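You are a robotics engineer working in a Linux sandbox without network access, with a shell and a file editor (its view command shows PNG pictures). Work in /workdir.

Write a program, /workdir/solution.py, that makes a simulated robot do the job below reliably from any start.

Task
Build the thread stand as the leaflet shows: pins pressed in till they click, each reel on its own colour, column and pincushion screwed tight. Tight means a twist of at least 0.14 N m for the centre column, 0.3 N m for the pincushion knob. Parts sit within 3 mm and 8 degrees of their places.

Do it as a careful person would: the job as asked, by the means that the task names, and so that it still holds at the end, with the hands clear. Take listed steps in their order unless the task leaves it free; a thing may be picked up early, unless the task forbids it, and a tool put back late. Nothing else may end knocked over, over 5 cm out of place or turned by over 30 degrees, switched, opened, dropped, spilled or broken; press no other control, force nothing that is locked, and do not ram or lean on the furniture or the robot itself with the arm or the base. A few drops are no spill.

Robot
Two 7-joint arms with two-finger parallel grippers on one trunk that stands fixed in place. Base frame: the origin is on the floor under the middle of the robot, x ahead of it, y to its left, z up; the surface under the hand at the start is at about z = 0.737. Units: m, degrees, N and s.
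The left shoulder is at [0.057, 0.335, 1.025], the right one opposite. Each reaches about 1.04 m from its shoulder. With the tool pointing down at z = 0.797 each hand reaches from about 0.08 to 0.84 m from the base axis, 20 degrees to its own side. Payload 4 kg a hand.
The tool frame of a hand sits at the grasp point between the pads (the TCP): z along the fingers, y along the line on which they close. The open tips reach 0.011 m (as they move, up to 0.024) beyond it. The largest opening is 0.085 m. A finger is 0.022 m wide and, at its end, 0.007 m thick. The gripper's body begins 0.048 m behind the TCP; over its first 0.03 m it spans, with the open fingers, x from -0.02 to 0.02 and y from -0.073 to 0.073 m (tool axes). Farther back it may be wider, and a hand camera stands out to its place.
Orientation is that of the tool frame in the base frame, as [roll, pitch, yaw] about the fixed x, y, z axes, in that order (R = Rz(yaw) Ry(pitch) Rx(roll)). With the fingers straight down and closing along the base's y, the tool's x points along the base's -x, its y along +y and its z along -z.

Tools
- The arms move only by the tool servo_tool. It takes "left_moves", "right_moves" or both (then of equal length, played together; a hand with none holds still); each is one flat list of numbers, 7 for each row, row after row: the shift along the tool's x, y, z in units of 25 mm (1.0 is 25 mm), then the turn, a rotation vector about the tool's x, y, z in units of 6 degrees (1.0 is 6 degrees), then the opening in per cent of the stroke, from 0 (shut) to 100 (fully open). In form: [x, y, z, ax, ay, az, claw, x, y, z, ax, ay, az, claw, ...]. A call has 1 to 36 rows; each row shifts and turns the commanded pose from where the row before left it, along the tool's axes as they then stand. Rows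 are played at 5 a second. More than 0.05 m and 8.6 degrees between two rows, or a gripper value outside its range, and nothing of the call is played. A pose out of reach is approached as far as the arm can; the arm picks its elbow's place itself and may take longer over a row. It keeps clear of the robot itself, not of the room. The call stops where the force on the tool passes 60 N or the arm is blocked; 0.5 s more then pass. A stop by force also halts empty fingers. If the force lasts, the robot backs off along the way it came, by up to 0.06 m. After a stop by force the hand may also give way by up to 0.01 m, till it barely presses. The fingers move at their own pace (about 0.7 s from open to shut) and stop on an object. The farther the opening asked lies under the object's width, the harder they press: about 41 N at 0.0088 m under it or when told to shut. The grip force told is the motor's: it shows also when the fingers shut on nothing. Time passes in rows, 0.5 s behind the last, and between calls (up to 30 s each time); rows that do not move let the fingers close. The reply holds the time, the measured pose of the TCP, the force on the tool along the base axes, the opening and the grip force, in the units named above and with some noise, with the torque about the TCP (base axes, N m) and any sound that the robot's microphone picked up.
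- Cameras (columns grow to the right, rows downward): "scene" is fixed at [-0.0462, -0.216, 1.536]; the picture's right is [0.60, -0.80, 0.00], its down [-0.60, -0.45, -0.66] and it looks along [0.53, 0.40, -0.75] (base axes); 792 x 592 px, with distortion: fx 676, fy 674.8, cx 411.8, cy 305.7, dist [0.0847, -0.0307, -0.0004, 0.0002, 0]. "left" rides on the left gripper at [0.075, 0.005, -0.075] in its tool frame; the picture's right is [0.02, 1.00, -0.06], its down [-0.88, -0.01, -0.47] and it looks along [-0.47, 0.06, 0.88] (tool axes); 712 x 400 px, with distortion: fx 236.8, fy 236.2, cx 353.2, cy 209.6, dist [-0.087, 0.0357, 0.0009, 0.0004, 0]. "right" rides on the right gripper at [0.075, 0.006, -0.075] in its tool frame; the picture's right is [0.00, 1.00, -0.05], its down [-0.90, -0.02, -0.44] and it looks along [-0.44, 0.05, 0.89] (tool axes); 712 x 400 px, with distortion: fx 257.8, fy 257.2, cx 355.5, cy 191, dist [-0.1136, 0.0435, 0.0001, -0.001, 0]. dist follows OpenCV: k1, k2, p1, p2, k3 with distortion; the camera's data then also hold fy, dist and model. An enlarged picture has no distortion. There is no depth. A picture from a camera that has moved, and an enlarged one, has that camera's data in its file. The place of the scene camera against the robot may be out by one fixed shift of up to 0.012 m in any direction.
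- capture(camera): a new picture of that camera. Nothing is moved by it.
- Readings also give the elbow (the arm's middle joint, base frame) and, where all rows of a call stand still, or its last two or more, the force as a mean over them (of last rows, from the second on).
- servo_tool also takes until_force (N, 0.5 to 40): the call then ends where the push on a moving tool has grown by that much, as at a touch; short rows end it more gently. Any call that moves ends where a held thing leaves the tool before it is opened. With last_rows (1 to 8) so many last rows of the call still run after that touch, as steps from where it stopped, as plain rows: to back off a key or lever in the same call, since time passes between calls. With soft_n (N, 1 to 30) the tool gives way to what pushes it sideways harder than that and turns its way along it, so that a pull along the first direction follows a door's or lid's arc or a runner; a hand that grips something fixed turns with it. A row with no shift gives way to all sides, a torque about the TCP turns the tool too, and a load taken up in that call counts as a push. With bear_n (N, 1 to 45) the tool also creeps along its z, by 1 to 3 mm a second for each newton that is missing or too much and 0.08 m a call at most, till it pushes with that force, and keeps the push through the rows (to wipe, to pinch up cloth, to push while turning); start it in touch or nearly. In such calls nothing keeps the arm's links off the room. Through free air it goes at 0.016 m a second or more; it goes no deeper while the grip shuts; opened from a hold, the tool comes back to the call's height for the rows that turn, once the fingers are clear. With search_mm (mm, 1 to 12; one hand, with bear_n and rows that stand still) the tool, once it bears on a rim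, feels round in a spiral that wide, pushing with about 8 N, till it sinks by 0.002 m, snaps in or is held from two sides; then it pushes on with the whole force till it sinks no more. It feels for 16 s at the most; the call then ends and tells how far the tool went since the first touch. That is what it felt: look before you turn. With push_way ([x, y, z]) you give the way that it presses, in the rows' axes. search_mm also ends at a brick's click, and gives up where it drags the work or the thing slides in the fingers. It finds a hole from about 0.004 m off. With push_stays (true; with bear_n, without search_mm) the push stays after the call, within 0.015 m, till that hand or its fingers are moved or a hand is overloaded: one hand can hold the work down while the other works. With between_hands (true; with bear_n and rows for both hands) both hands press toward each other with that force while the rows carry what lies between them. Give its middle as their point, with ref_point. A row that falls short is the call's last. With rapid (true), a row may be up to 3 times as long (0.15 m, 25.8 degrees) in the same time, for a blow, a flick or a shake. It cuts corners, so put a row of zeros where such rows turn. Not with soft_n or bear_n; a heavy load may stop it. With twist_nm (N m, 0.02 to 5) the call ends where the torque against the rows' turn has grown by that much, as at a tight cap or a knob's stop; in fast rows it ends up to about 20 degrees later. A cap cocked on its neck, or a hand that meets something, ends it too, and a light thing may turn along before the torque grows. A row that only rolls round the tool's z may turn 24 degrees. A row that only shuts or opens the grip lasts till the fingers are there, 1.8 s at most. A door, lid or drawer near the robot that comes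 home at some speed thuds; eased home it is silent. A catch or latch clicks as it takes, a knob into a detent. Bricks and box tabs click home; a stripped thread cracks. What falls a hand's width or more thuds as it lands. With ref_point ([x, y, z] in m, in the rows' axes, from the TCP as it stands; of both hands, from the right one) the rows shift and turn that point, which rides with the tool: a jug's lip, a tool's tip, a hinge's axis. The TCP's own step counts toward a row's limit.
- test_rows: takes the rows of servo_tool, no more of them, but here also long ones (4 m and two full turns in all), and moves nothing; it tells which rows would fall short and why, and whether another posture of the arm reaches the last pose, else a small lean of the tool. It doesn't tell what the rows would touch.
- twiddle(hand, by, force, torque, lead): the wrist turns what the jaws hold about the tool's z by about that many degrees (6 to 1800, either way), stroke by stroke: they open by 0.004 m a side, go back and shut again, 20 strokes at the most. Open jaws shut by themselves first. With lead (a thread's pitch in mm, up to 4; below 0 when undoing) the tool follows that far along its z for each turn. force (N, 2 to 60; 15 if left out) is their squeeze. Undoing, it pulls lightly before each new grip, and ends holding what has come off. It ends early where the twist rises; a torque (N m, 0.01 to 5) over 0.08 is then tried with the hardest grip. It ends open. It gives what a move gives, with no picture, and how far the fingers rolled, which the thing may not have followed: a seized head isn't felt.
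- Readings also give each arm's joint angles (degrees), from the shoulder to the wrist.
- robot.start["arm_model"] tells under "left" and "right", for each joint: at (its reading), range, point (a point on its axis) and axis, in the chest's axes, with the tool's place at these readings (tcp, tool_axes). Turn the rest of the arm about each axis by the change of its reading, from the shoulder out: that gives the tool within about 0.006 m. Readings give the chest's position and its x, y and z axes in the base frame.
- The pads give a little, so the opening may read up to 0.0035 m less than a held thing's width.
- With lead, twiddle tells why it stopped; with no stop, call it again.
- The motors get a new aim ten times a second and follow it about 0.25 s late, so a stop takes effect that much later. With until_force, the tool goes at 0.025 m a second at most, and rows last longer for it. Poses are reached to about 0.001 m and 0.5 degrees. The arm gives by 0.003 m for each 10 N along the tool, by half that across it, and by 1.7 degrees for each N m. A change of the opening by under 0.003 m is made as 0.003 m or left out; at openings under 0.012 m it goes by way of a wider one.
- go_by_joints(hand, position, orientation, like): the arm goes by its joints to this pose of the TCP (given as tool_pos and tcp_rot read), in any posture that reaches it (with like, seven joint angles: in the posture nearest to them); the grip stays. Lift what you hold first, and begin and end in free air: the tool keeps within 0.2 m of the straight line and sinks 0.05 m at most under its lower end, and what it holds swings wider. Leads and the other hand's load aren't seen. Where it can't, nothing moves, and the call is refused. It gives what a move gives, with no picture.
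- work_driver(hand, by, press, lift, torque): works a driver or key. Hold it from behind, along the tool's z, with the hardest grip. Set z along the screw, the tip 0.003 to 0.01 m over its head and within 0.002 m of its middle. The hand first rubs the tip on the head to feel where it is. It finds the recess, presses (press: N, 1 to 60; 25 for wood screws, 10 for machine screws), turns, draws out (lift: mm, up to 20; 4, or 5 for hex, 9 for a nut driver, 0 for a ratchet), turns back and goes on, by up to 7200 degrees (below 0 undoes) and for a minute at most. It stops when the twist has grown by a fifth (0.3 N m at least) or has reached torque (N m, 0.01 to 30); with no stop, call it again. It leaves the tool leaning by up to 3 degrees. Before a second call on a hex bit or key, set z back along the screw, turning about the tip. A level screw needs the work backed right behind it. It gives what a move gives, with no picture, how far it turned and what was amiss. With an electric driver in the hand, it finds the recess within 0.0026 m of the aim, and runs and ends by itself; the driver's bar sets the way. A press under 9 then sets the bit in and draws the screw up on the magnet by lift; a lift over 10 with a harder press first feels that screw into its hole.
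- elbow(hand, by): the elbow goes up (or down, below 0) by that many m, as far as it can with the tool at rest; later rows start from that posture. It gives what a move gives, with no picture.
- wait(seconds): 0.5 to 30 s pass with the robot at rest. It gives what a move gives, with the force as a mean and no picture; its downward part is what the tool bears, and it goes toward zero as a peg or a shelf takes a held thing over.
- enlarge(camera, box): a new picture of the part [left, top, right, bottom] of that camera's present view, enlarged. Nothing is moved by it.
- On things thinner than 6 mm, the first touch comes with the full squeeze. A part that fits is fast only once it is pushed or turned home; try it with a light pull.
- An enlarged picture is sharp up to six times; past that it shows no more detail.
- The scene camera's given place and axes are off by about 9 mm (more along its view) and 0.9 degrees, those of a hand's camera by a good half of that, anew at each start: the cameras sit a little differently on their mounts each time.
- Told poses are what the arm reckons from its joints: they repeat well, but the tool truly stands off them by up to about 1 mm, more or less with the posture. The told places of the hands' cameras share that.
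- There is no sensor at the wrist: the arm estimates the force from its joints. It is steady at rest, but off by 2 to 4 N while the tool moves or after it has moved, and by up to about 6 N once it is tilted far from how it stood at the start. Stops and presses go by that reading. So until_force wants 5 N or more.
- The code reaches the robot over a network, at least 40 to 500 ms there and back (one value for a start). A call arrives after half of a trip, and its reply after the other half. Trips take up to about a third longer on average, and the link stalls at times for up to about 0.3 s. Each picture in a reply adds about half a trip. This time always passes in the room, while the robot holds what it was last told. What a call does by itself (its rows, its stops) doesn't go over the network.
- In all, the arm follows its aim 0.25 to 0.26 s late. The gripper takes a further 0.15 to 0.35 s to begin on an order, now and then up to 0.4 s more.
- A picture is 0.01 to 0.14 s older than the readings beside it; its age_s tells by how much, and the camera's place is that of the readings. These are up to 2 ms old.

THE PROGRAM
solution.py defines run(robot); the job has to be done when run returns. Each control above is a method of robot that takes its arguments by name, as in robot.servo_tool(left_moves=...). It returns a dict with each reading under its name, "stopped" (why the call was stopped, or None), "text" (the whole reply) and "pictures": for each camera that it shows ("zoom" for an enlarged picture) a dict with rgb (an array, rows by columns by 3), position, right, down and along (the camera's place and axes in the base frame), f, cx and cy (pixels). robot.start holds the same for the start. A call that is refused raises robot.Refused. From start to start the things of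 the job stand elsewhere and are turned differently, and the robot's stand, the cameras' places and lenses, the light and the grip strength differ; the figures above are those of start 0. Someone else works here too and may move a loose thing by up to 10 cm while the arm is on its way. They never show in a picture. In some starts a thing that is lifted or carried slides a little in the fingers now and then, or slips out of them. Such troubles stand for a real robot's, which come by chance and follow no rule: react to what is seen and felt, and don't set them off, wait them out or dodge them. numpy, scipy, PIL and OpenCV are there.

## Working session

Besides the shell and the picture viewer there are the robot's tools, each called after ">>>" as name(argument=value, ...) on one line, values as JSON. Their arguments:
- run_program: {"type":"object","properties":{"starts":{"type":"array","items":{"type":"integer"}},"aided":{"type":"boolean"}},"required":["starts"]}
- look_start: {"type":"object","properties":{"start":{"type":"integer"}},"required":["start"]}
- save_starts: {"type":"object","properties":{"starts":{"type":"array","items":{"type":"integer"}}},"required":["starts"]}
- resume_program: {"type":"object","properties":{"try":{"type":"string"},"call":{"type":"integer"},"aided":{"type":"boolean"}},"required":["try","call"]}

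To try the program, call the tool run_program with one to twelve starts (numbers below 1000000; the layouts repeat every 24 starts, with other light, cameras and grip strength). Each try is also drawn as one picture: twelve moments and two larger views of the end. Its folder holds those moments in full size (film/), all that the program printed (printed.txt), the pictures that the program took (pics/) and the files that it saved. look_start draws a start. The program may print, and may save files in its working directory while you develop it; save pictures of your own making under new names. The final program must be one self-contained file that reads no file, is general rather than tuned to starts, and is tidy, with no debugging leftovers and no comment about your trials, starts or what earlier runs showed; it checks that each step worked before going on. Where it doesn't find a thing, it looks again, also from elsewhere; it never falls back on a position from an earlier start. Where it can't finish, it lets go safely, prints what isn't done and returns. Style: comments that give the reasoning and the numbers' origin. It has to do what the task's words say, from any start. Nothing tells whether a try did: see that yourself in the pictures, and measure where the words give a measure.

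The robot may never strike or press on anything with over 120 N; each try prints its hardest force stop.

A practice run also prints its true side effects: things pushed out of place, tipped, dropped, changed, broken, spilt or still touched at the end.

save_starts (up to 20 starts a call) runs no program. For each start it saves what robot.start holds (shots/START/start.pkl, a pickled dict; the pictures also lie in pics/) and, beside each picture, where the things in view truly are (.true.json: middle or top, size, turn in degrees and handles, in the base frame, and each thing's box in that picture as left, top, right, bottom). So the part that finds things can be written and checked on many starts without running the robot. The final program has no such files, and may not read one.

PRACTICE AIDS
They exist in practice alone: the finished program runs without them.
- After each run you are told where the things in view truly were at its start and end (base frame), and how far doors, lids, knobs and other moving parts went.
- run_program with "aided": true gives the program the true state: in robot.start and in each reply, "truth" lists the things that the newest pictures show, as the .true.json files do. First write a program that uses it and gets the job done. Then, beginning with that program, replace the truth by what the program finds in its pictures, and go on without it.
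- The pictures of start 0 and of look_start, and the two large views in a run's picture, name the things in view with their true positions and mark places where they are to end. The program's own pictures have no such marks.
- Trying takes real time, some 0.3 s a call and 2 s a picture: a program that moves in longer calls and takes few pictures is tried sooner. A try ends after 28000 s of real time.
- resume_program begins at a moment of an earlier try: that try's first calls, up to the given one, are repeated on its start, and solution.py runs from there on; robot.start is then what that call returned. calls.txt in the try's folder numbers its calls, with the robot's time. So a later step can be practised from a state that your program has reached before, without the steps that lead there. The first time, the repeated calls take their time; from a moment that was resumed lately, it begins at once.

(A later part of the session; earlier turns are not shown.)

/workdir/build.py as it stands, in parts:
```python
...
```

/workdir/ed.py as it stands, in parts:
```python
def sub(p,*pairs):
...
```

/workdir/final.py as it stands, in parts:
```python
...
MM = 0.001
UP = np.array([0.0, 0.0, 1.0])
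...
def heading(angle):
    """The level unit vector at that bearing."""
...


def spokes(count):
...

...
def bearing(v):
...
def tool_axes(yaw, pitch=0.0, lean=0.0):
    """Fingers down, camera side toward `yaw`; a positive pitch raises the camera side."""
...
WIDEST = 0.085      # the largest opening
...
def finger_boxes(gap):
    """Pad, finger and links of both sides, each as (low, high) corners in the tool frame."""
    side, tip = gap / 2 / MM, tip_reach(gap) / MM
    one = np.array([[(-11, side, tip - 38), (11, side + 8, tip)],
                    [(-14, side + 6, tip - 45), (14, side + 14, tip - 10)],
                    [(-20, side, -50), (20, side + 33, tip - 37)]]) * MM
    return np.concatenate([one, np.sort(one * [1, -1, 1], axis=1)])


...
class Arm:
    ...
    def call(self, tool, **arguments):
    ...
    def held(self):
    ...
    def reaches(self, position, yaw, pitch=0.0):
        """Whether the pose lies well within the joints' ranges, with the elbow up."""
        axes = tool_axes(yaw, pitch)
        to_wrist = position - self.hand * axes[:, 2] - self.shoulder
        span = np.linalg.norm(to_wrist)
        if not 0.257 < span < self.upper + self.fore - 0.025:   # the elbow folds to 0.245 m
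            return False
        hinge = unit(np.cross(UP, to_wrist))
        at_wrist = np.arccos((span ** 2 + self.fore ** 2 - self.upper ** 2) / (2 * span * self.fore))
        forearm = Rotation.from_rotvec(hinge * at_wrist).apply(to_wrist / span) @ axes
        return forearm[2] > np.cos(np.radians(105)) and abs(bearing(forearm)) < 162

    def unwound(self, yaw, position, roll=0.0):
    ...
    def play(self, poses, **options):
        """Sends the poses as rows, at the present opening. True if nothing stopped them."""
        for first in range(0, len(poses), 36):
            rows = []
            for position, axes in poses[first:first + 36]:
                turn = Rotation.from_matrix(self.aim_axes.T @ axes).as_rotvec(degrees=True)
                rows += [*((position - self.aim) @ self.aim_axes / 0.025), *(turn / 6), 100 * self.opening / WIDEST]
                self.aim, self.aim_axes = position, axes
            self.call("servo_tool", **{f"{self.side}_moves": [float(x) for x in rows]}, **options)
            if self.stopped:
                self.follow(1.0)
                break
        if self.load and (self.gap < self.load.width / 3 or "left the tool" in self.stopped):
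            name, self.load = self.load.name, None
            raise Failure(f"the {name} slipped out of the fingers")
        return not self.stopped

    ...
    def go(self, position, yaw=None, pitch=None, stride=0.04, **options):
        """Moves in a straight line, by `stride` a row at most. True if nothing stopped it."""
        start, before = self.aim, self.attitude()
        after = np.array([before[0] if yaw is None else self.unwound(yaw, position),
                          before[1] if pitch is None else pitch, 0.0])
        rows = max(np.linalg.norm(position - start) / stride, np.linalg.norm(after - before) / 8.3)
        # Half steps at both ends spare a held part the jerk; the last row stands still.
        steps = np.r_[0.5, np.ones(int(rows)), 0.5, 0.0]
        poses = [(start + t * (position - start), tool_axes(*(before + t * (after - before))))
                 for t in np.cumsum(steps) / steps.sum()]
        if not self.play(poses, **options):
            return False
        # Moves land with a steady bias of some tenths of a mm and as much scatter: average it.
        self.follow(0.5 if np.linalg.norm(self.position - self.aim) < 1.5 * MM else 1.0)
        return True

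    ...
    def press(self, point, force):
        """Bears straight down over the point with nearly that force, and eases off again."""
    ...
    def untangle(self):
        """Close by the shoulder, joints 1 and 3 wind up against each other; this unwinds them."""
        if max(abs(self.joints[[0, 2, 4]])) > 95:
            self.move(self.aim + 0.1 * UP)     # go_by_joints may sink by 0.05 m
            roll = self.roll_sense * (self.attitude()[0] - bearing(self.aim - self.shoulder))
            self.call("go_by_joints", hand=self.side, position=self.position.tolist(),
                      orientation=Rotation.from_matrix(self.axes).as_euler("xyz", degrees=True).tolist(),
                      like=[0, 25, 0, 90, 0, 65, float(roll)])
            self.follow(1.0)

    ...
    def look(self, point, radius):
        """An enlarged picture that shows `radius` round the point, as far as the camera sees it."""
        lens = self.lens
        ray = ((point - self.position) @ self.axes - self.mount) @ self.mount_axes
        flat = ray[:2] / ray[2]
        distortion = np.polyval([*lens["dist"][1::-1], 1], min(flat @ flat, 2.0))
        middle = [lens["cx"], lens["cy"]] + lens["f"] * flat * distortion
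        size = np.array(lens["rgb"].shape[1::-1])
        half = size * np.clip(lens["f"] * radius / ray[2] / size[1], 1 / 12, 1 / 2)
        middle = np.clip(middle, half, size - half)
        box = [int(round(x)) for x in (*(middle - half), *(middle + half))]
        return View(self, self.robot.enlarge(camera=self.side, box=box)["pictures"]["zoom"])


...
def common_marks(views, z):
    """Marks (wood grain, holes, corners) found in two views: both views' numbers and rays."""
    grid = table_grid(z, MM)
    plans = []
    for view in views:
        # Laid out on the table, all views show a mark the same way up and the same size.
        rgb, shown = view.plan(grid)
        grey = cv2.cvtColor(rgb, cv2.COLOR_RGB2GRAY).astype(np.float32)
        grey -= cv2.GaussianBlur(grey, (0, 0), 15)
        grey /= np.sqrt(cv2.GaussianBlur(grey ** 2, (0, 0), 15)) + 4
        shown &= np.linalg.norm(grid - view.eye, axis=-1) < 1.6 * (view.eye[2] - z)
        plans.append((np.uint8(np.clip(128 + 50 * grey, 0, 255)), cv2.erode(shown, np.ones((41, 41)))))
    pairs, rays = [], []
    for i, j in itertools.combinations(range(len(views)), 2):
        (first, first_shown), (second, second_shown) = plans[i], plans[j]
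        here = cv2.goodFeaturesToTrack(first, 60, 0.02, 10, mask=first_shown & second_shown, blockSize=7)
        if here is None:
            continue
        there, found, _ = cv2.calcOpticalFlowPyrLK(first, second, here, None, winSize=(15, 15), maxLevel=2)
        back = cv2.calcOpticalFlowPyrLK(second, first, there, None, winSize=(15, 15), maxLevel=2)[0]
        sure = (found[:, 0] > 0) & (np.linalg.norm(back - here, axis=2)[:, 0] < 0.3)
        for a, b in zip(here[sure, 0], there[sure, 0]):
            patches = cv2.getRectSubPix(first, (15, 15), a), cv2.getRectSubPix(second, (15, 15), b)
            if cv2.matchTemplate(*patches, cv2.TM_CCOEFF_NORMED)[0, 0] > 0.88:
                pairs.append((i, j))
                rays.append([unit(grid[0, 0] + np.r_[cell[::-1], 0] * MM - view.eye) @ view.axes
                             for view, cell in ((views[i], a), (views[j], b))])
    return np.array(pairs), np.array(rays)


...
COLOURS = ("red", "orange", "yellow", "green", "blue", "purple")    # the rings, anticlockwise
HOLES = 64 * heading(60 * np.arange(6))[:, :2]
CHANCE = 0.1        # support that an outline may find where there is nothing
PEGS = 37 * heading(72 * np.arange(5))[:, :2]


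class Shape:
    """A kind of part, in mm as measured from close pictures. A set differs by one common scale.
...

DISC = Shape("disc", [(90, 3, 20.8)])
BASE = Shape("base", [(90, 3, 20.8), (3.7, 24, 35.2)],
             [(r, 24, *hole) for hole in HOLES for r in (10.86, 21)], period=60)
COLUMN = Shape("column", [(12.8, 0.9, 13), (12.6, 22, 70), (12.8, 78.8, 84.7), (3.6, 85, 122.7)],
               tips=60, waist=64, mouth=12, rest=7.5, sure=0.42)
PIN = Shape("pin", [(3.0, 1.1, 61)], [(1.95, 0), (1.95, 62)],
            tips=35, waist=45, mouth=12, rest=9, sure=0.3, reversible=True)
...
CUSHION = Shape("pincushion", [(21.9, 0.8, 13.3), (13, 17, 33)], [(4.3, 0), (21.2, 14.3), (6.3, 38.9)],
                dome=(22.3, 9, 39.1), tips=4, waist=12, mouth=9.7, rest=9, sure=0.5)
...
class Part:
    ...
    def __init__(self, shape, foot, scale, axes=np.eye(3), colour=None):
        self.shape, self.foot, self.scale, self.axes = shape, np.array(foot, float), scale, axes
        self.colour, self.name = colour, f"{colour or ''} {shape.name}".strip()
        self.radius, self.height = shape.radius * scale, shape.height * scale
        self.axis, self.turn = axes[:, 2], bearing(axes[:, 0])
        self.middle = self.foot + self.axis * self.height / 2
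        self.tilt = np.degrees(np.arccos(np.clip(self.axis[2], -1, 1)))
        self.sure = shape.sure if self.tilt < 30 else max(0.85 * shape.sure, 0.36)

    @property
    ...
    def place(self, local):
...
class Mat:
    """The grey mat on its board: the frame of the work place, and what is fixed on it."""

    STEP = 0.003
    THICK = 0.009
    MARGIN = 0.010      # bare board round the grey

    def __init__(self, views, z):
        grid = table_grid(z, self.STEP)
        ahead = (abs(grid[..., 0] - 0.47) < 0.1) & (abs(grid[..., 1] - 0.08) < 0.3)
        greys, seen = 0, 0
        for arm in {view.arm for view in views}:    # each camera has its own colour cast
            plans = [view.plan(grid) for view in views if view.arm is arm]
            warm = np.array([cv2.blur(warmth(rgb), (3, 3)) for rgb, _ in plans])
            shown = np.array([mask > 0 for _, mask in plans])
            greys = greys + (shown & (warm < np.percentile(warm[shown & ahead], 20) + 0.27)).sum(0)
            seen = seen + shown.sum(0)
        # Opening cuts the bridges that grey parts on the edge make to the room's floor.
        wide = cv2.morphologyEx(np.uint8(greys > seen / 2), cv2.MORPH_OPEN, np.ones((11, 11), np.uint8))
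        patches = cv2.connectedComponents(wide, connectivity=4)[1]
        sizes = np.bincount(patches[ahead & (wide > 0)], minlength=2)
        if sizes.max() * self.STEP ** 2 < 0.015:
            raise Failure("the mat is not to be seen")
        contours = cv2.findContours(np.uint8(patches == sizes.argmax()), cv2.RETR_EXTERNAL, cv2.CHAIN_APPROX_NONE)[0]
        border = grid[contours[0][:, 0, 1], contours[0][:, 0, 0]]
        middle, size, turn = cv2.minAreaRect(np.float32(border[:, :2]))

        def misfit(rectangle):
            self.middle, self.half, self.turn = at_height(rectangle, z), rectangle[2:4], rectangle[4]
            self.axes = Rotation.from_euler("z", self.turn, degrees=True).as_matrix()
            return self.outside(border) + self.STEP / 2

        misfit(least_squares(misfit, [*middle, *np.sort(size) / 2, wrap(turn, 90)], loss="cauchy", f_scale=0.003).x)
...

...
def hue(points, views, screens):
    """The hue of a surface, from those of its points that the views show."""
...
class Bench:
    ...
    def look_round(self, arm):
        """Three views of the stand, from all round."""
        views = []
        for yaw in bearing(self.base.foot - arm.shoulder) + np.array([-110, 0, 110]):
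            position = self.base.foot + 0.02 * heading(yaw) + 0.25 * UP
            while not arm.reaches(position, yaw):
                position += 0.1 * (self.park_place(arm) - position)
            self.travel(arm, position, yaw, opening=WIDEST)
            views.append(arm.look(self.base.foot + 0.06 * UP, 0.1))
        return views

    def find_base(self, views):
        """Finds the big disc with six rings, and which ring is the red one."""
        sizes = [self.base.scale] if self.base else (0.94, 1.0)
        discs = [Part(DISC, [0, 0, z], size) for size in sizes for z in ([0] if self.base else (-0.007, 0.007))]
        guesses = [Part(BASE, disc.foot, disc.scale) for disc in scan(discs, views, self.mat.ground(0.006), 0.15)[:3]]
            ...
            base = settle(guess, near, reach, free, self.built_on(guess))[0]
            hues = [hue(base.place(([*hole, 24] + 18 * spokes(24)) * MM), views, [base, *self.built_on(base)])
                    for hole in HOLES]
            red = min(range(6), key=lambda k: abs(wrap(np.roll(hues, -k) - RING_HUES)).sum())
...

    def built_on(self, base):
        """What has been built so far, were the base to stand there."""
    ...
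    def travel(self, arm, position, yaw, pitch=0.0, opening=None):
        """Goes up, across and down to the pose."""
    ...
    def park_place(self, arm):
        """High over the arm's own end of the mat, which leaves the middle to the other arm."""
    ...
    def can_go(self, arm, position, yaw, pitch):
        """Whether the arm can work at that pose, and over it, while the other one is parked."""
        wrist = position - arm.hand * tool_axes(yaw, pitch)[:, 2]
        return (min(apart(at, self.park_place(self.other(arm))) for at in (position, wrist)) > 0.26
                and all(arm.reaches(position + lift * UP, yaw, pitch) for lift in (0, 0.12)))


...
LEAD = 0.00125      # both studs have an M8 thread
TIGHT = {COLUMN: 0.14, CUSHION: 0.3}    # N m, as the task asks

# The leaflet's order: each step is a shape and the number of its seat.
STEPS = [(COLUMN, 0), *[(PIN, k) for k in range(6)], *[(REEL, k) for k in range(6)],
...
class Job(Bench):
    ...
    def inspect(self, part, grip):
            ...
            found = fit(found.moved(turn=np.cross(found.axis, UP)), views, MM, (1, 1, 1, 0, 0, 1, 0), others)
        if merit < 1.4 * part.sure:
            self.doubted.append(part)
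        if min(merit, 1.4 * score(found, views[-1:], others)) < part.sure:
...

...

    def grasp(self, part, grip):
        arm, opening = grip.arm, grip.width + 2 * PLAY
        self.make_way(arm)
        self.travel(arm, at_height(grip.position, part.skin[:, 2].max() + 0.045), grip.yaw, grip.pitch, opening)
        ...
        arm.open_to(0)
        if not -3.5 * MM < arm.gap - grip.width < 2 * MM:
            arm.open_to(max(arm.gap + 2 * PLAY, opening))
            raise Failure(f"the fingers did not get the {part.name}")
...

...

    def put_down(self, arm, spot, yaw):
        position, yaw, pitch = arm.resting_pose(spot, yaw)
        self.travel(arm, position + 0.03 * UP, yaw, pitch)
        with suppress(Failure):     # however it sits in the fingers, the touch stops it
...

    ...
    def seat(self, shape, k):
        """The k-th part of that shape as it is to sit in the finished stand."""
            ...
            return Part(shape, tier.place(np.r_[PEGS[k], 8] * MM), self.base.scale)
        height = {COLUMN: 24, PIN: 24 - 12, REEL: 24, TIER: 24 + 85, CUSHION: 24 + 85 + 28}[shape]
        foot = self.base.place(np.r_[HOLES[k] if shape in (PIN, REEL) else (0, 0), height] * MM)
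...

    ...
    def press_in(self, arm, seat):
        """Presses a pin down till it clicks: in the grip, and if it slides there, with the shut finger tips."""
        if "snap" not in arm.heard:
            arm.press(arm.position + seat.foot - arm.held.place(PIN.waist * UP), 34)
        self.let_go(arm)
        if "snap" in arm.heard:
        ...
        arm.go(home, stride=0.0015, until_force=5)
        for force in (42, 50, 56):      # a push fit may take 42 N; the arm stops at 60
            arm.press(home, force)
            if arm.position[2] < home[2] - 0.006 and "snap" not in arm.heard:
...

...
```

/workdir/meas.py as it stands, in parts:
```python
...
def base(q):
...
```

View /workdir/runs/035_start1050/film.png

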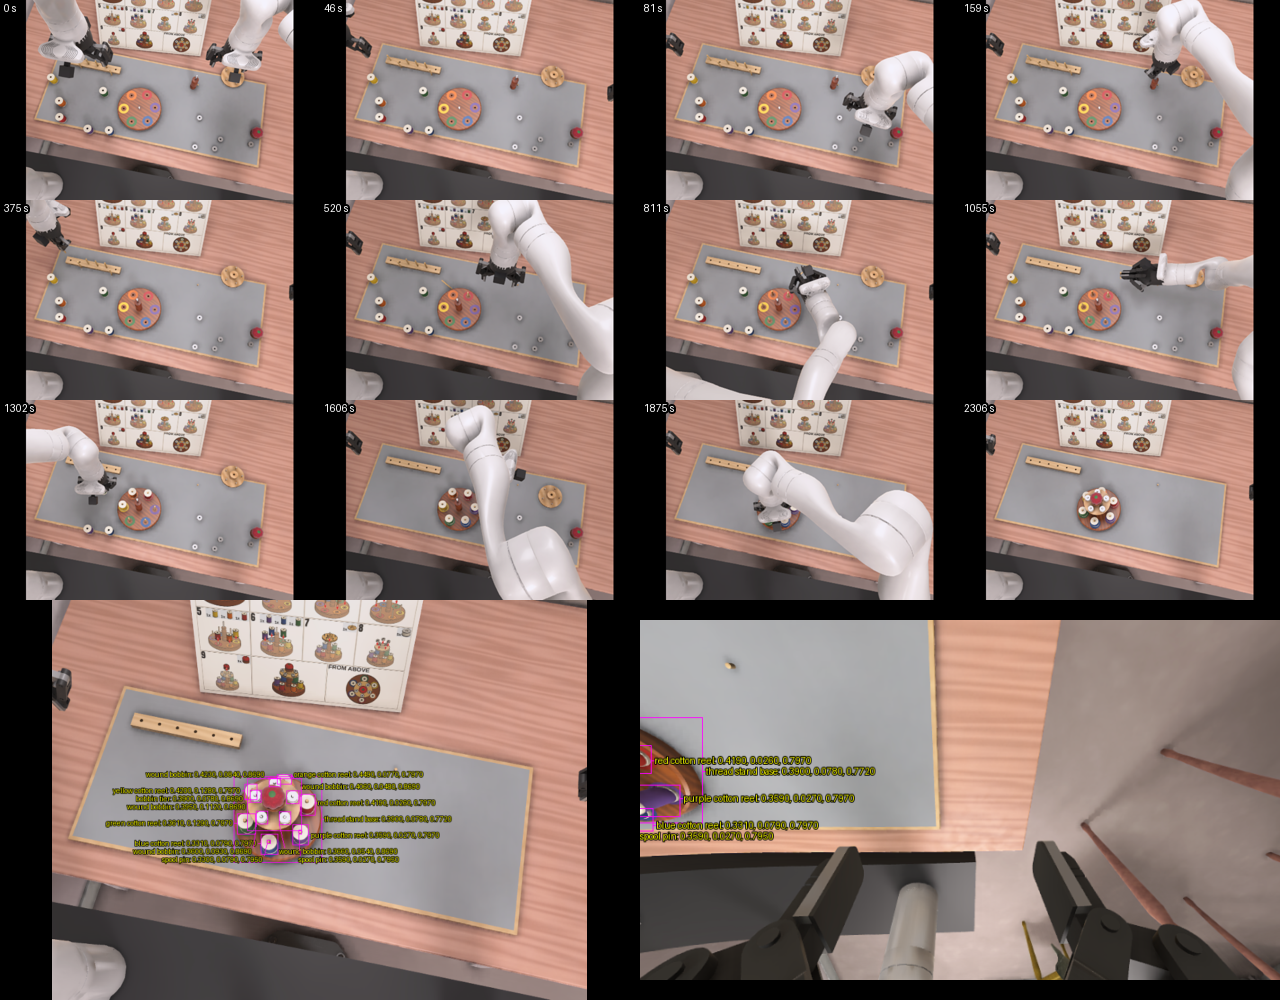

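```bash
cd /workdir && python3 - <<'E'
from ed import *
sub('b_hand.py',
('''    """Pad, finger and links of both sides, each as (low, high) corners in the tool frame."""
''','''    """Pad, finger and links of both sides, each as (low, high) corners in the tool frame.

    The sizes here and below are the gripper's stated ones, with a margin where none is stated.
    """
'''))
sub('c_arm.py',
('''        return forearm[2] > np.cos(np.radians(105)) and abs(bearing(forearm)) < 162
''','''        return forearm[2] > np.cos(np.radians(105)) and abs(bearing(forearm)) < 162     # of 117 and 175 degrees
'''),
('''        for first in range(0, len(poses), 36):
''','''        for first in range(0, len(poses), 36):      # a call takes 36 rows, in units of 25 mm and 6 degrees
'''),
('''        rows = max(np.linalg.norm(position - start) / stride, np.linalg.norm(after - before) / 8.3)
''','''        rows = max(np.linalg.norm(position - start) / stride, np.linalg.norm(after - before) / 8.3)     # 8.6 allowed
'''),
('''            self.call("go_by_joints", hand=self.side, position=self.position.tolist(),
                      orientation=Rotation.from_matrix(self.axes).as_euler("xyz", degrees=True).tolist(),
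                      like=[0, 25, 0, 90, 0, 65, float(roll)])
''','''            self.call("go_by_joints", hand=self.side, position=self.position.tolist(),
                      orientation=Rotation.from_matrix(self.axes).as_euler("xyz", degrees=True).tolist(),
                      like=[0, 25, 0, 90, 0, 65, float(roll)])      # no twist, elbow up, fingers down
'''),
('''        half = size * np.clip(lens["f"] * radius / ray[2] / size[1], 1 / 12, 1 / 2)
''','''        half = size * np.clip(lens["f"] * radius / ray[2] / size[1], 1 / 12, 1 / 2)     # sharp up to six times
'''))
sub('d_view.py',
('''        sure = (found[:, 0] > 0) & (np.linalg.norm(back - here, axis=2)[:, 0] < 0.3)
''','''        # A true match leads back to where it began, and looks alike at both ends.
        sure = (found[:, 0] > 0) & (np.linalg.norm(back - here, axis=2)[:, 0] < 0.3)
'''),
('''        shown &= np.linalg.norm(grid - view.eye, axis=-1) < 1.6 * (view.eye[2] - z)
''','''        shown &= np.linalg.norm(grid - view.eye, axis=-1) < 1.6 * (view.eye[2] - z)     # up to a slant of 50 degrees
'''))
sub('f_mat.py',
('''    STEP = 0.003
    THICK = 0.009
''','''    STEP = 0.003        # of the plan in which it is sought
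    THICK = 0.009       # with its board
'''),
('''        ahead = (abs(grid[..., 0] - 0.47) < 0.1) & (abs(grid[..., 1] - 0.08) < 0.3)
''','''        # The robot stands at its work, so the strip before it is mostly mat, and tells how warm grey looks.
        ahead = (abs(grid[..., 0] - 0.47) < 0.1) & (abs(grid[..., 1] - 0.08) < 0.3)
'''),
('''            greys = greys + (shown & (warm < np.percentile(warm[shown & ahead], 20) + 0.27)).sum(0)
''','''            greys = greys + (shown & (warm < np.percentile(warm[shown & ahead], 20) + 0.27)).sum(0)  # halfway to wood
'''))
sub('e_parts.py',
('''HOLES = 64 * heading(60 * np.arange(6))[:, :2]
CHANCE = 0.1        # support that an outline may find where there is nothing
PEGS = 37 * heading(72 * np.arange(5))[:, :2]
''','''HOLES = 64 * heading(60 * np.arange(6))[:, :2]      # mm from the base's middle, the red ring's first
PEGS = 37 * heading(72 * np.arange(5))[:, :2]       # mm from the tier's middle
CHANCE = 0.1        # support that an outline may find where there is nothing
'''),
('''DISC = Shape("disc", [(90, 3, 20.8)])
''','''DISC = Shape("disc", [(90, 3, 20.8)])       # the base, as long as its turn is not known
'''),
('''        self.sure = shape.sure if self.tilt < 30 else max(0.85 * shape.sure, 0.36)
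''','''        # A fallen part loses one flank in its own shadow, but a fallen pin is easily mimicked by wood grain.
        self.sure = shape.sure if self.tilt < 30 else max(0.85 * shape.sure, 0.36)
'''))
sub('g_bench.py',
('''            position = self.base.foot + 0.02 * heading(yaw) + 0.25 * UP
            while not arm.reaches(position, yaw):
                position += 0.1 * (self.park_place(arm) - position)
            self.travel(arm, position, yaw, opening=WIDEST)
''','''            places = np.linspace(self.base.foot + 0.02 * heading(yaw) + 0.25 * UP, self.park_place(arm), 11)
            self.travel(arm, max(places, key=lambda place: arm.reaches(place, yaw)), yaw, opening=WIDEST)
'''),
('''        """Three views of the stand, from all round."""
''','''        """Three views of the stand from all round, each from as nearly over it as the arm reaches."""
'''),
('''        sizes = [self.base.scale] if self.base else (0.94, 1.0)
''','''        # At first its size is open by some per cent and the table's height by a centimetre.
        sizes = [self.base.scale] if self.base else (0.94, 1.0)
'''),
('''            hues = [hue(base.place(([*hole, 24] + 18 * spokes(24)) * MM), views, [base, *self.built_on(base)])
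''','''            # At 18 mm from its hole a ring shows even with the reel on it.
            hues = [hue(base.place(([*hole, 24] + 18 * spokes(24)) * MM), views, [base, *self.built_on(base)])
'''),
('''        wrist = position - arm.hand * tool_axes(yaw, pitch)[:, 2]
''','''        wrist = position - arm.hand * tool_axes(yaw, pitch)[:, 2]
        # Each hand's camera stands out by 0.11 m.
'''))
sub('h_job.py',
('''        if "snap" not in arm.heard:
            arm.press(arm.position + seat.foot - arm.held.place(PIN.waist * UP), 34)
''','''        # It clicks some mm short of home, so it is pressed even if it has clicked already.
        arm.press(arm.position + seat.foot - arm.held.place(PIN.waist * UP), PUSHES[0])
'''),
('''        for force in (42, 50, 56):      # a push fit may take 42 N; the arm stops at 60
''','''        for force in PUSHES:
'''),
('''TIGHT = {COLUMN: 0.14, CUSHION: 0.3}    # N m, as the task asks
''','''TIGHT = {COLUMN: 0.14, CUSHION: 0.3}    # N m, as the task asks
PUSHES = (34, 42, 50, 56)   # N: a push fit may take 42, and the arm stops at 60
'''),
('''        if not -3.5 * MM < arm.gap - grip.width < 2 * MM:
''','''        if not -3.5 * MM < arm.gap - grip.width < 2 * MM:       # the pads give by up to 3.5 mm
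'''),
('''        if merit < 1.4 * part.sure:
''','''        # From so close a true part scores well over `sure`. The last view alone tells that it is still there.
        if merit < 1.4 * part.sure:
'''),
('''        height = {COLUMN: 24, PIN''','''        # In mm: the base is 24 thick, its holes 12 deep, the column's shoulder 85 high and the tier's hub 28.
        height = {COLUMN: 24, PIN'''),
('''    def grasp(self, part, grip):
''','''    def grasp(self, part, grip):
        """Comes down round the part, ready to stop at a touch, and shuts on it."""
'''),
('''    def put_down(self, arm, spot, yaw):
''','''    def put_down(self, arm, spot, yaw):
        """Lowers the held part till it touches the mat at the spot, and lets go."""
'''))
E
python3 build.py final && python3 names.py final.py | tail -3; grep -n -i -E "start[s ]|trial|run[s ]|seen in|debug|log\(|print" final.py | cut -c1-160; cmp final.py solution.py
```

```text
unused attrs set()
unknown attrs {'THICK', 'MARGIN', 'sum', 'reshape', 'append', 'STEP'}
long lines []
252:        poses = [(start + t * (position - start), tool_axes(*(before + t * (after - before))))
271:            self.move(start + t * (position - start), *(before + t * turn))
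578:        """Whether the other part's core runs through this one."""
588:        start = self.local(points)[:, None]
589:        way = self.local(eye) - start + 1e-9
599:            hidden |= np.linalg.norm(start - way * np.minimum((start * way).sum(1), 0)[:, None], axis=1) < 0.99
647:    """Shifts at which support counts against a fallen part: a board's edge may look like it, but runs on."""
743:    return np.log(rgb[..., 0] / rgb[..., 2])
1434:        """Runs the part down its thread and tightens it."""
1436:        start = held.foot + (held.shape.tips * held.scale + tip_reach(held.width)) * UP
1437:        if np.linalg.norm(start - arm.position) > 0.003 or abs(arm.attitude()[1]) > 2:      # it has slid: grip anew
1452:            arm.move(start - min(turns * LEAD, depth) * UP)     # the hand lags behind the lead
1604:        print(f"Not finished: {failure}. Still to be fitted: {listed or 'nothing'}.")
```

```bash
cd /workdir && python3 - <<'E'
from ed import *
sub('e_parts.py',('''        # A fallen part loses one flank in its own shadow, but a fallen pin is easily mimicked by wood grain.
''','''        # Less is asked of a fallen part, but more of a fallen pin, which any straight edge resembles a little.
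'''))
E
python3 build.py final && python3 names.py final.py | tail -1; cp -r src src_v036; md5sum solution.py
```

```text
long lines []
b8fdd803751dacbc66d3ad5927ad2f8d  solution.py
```

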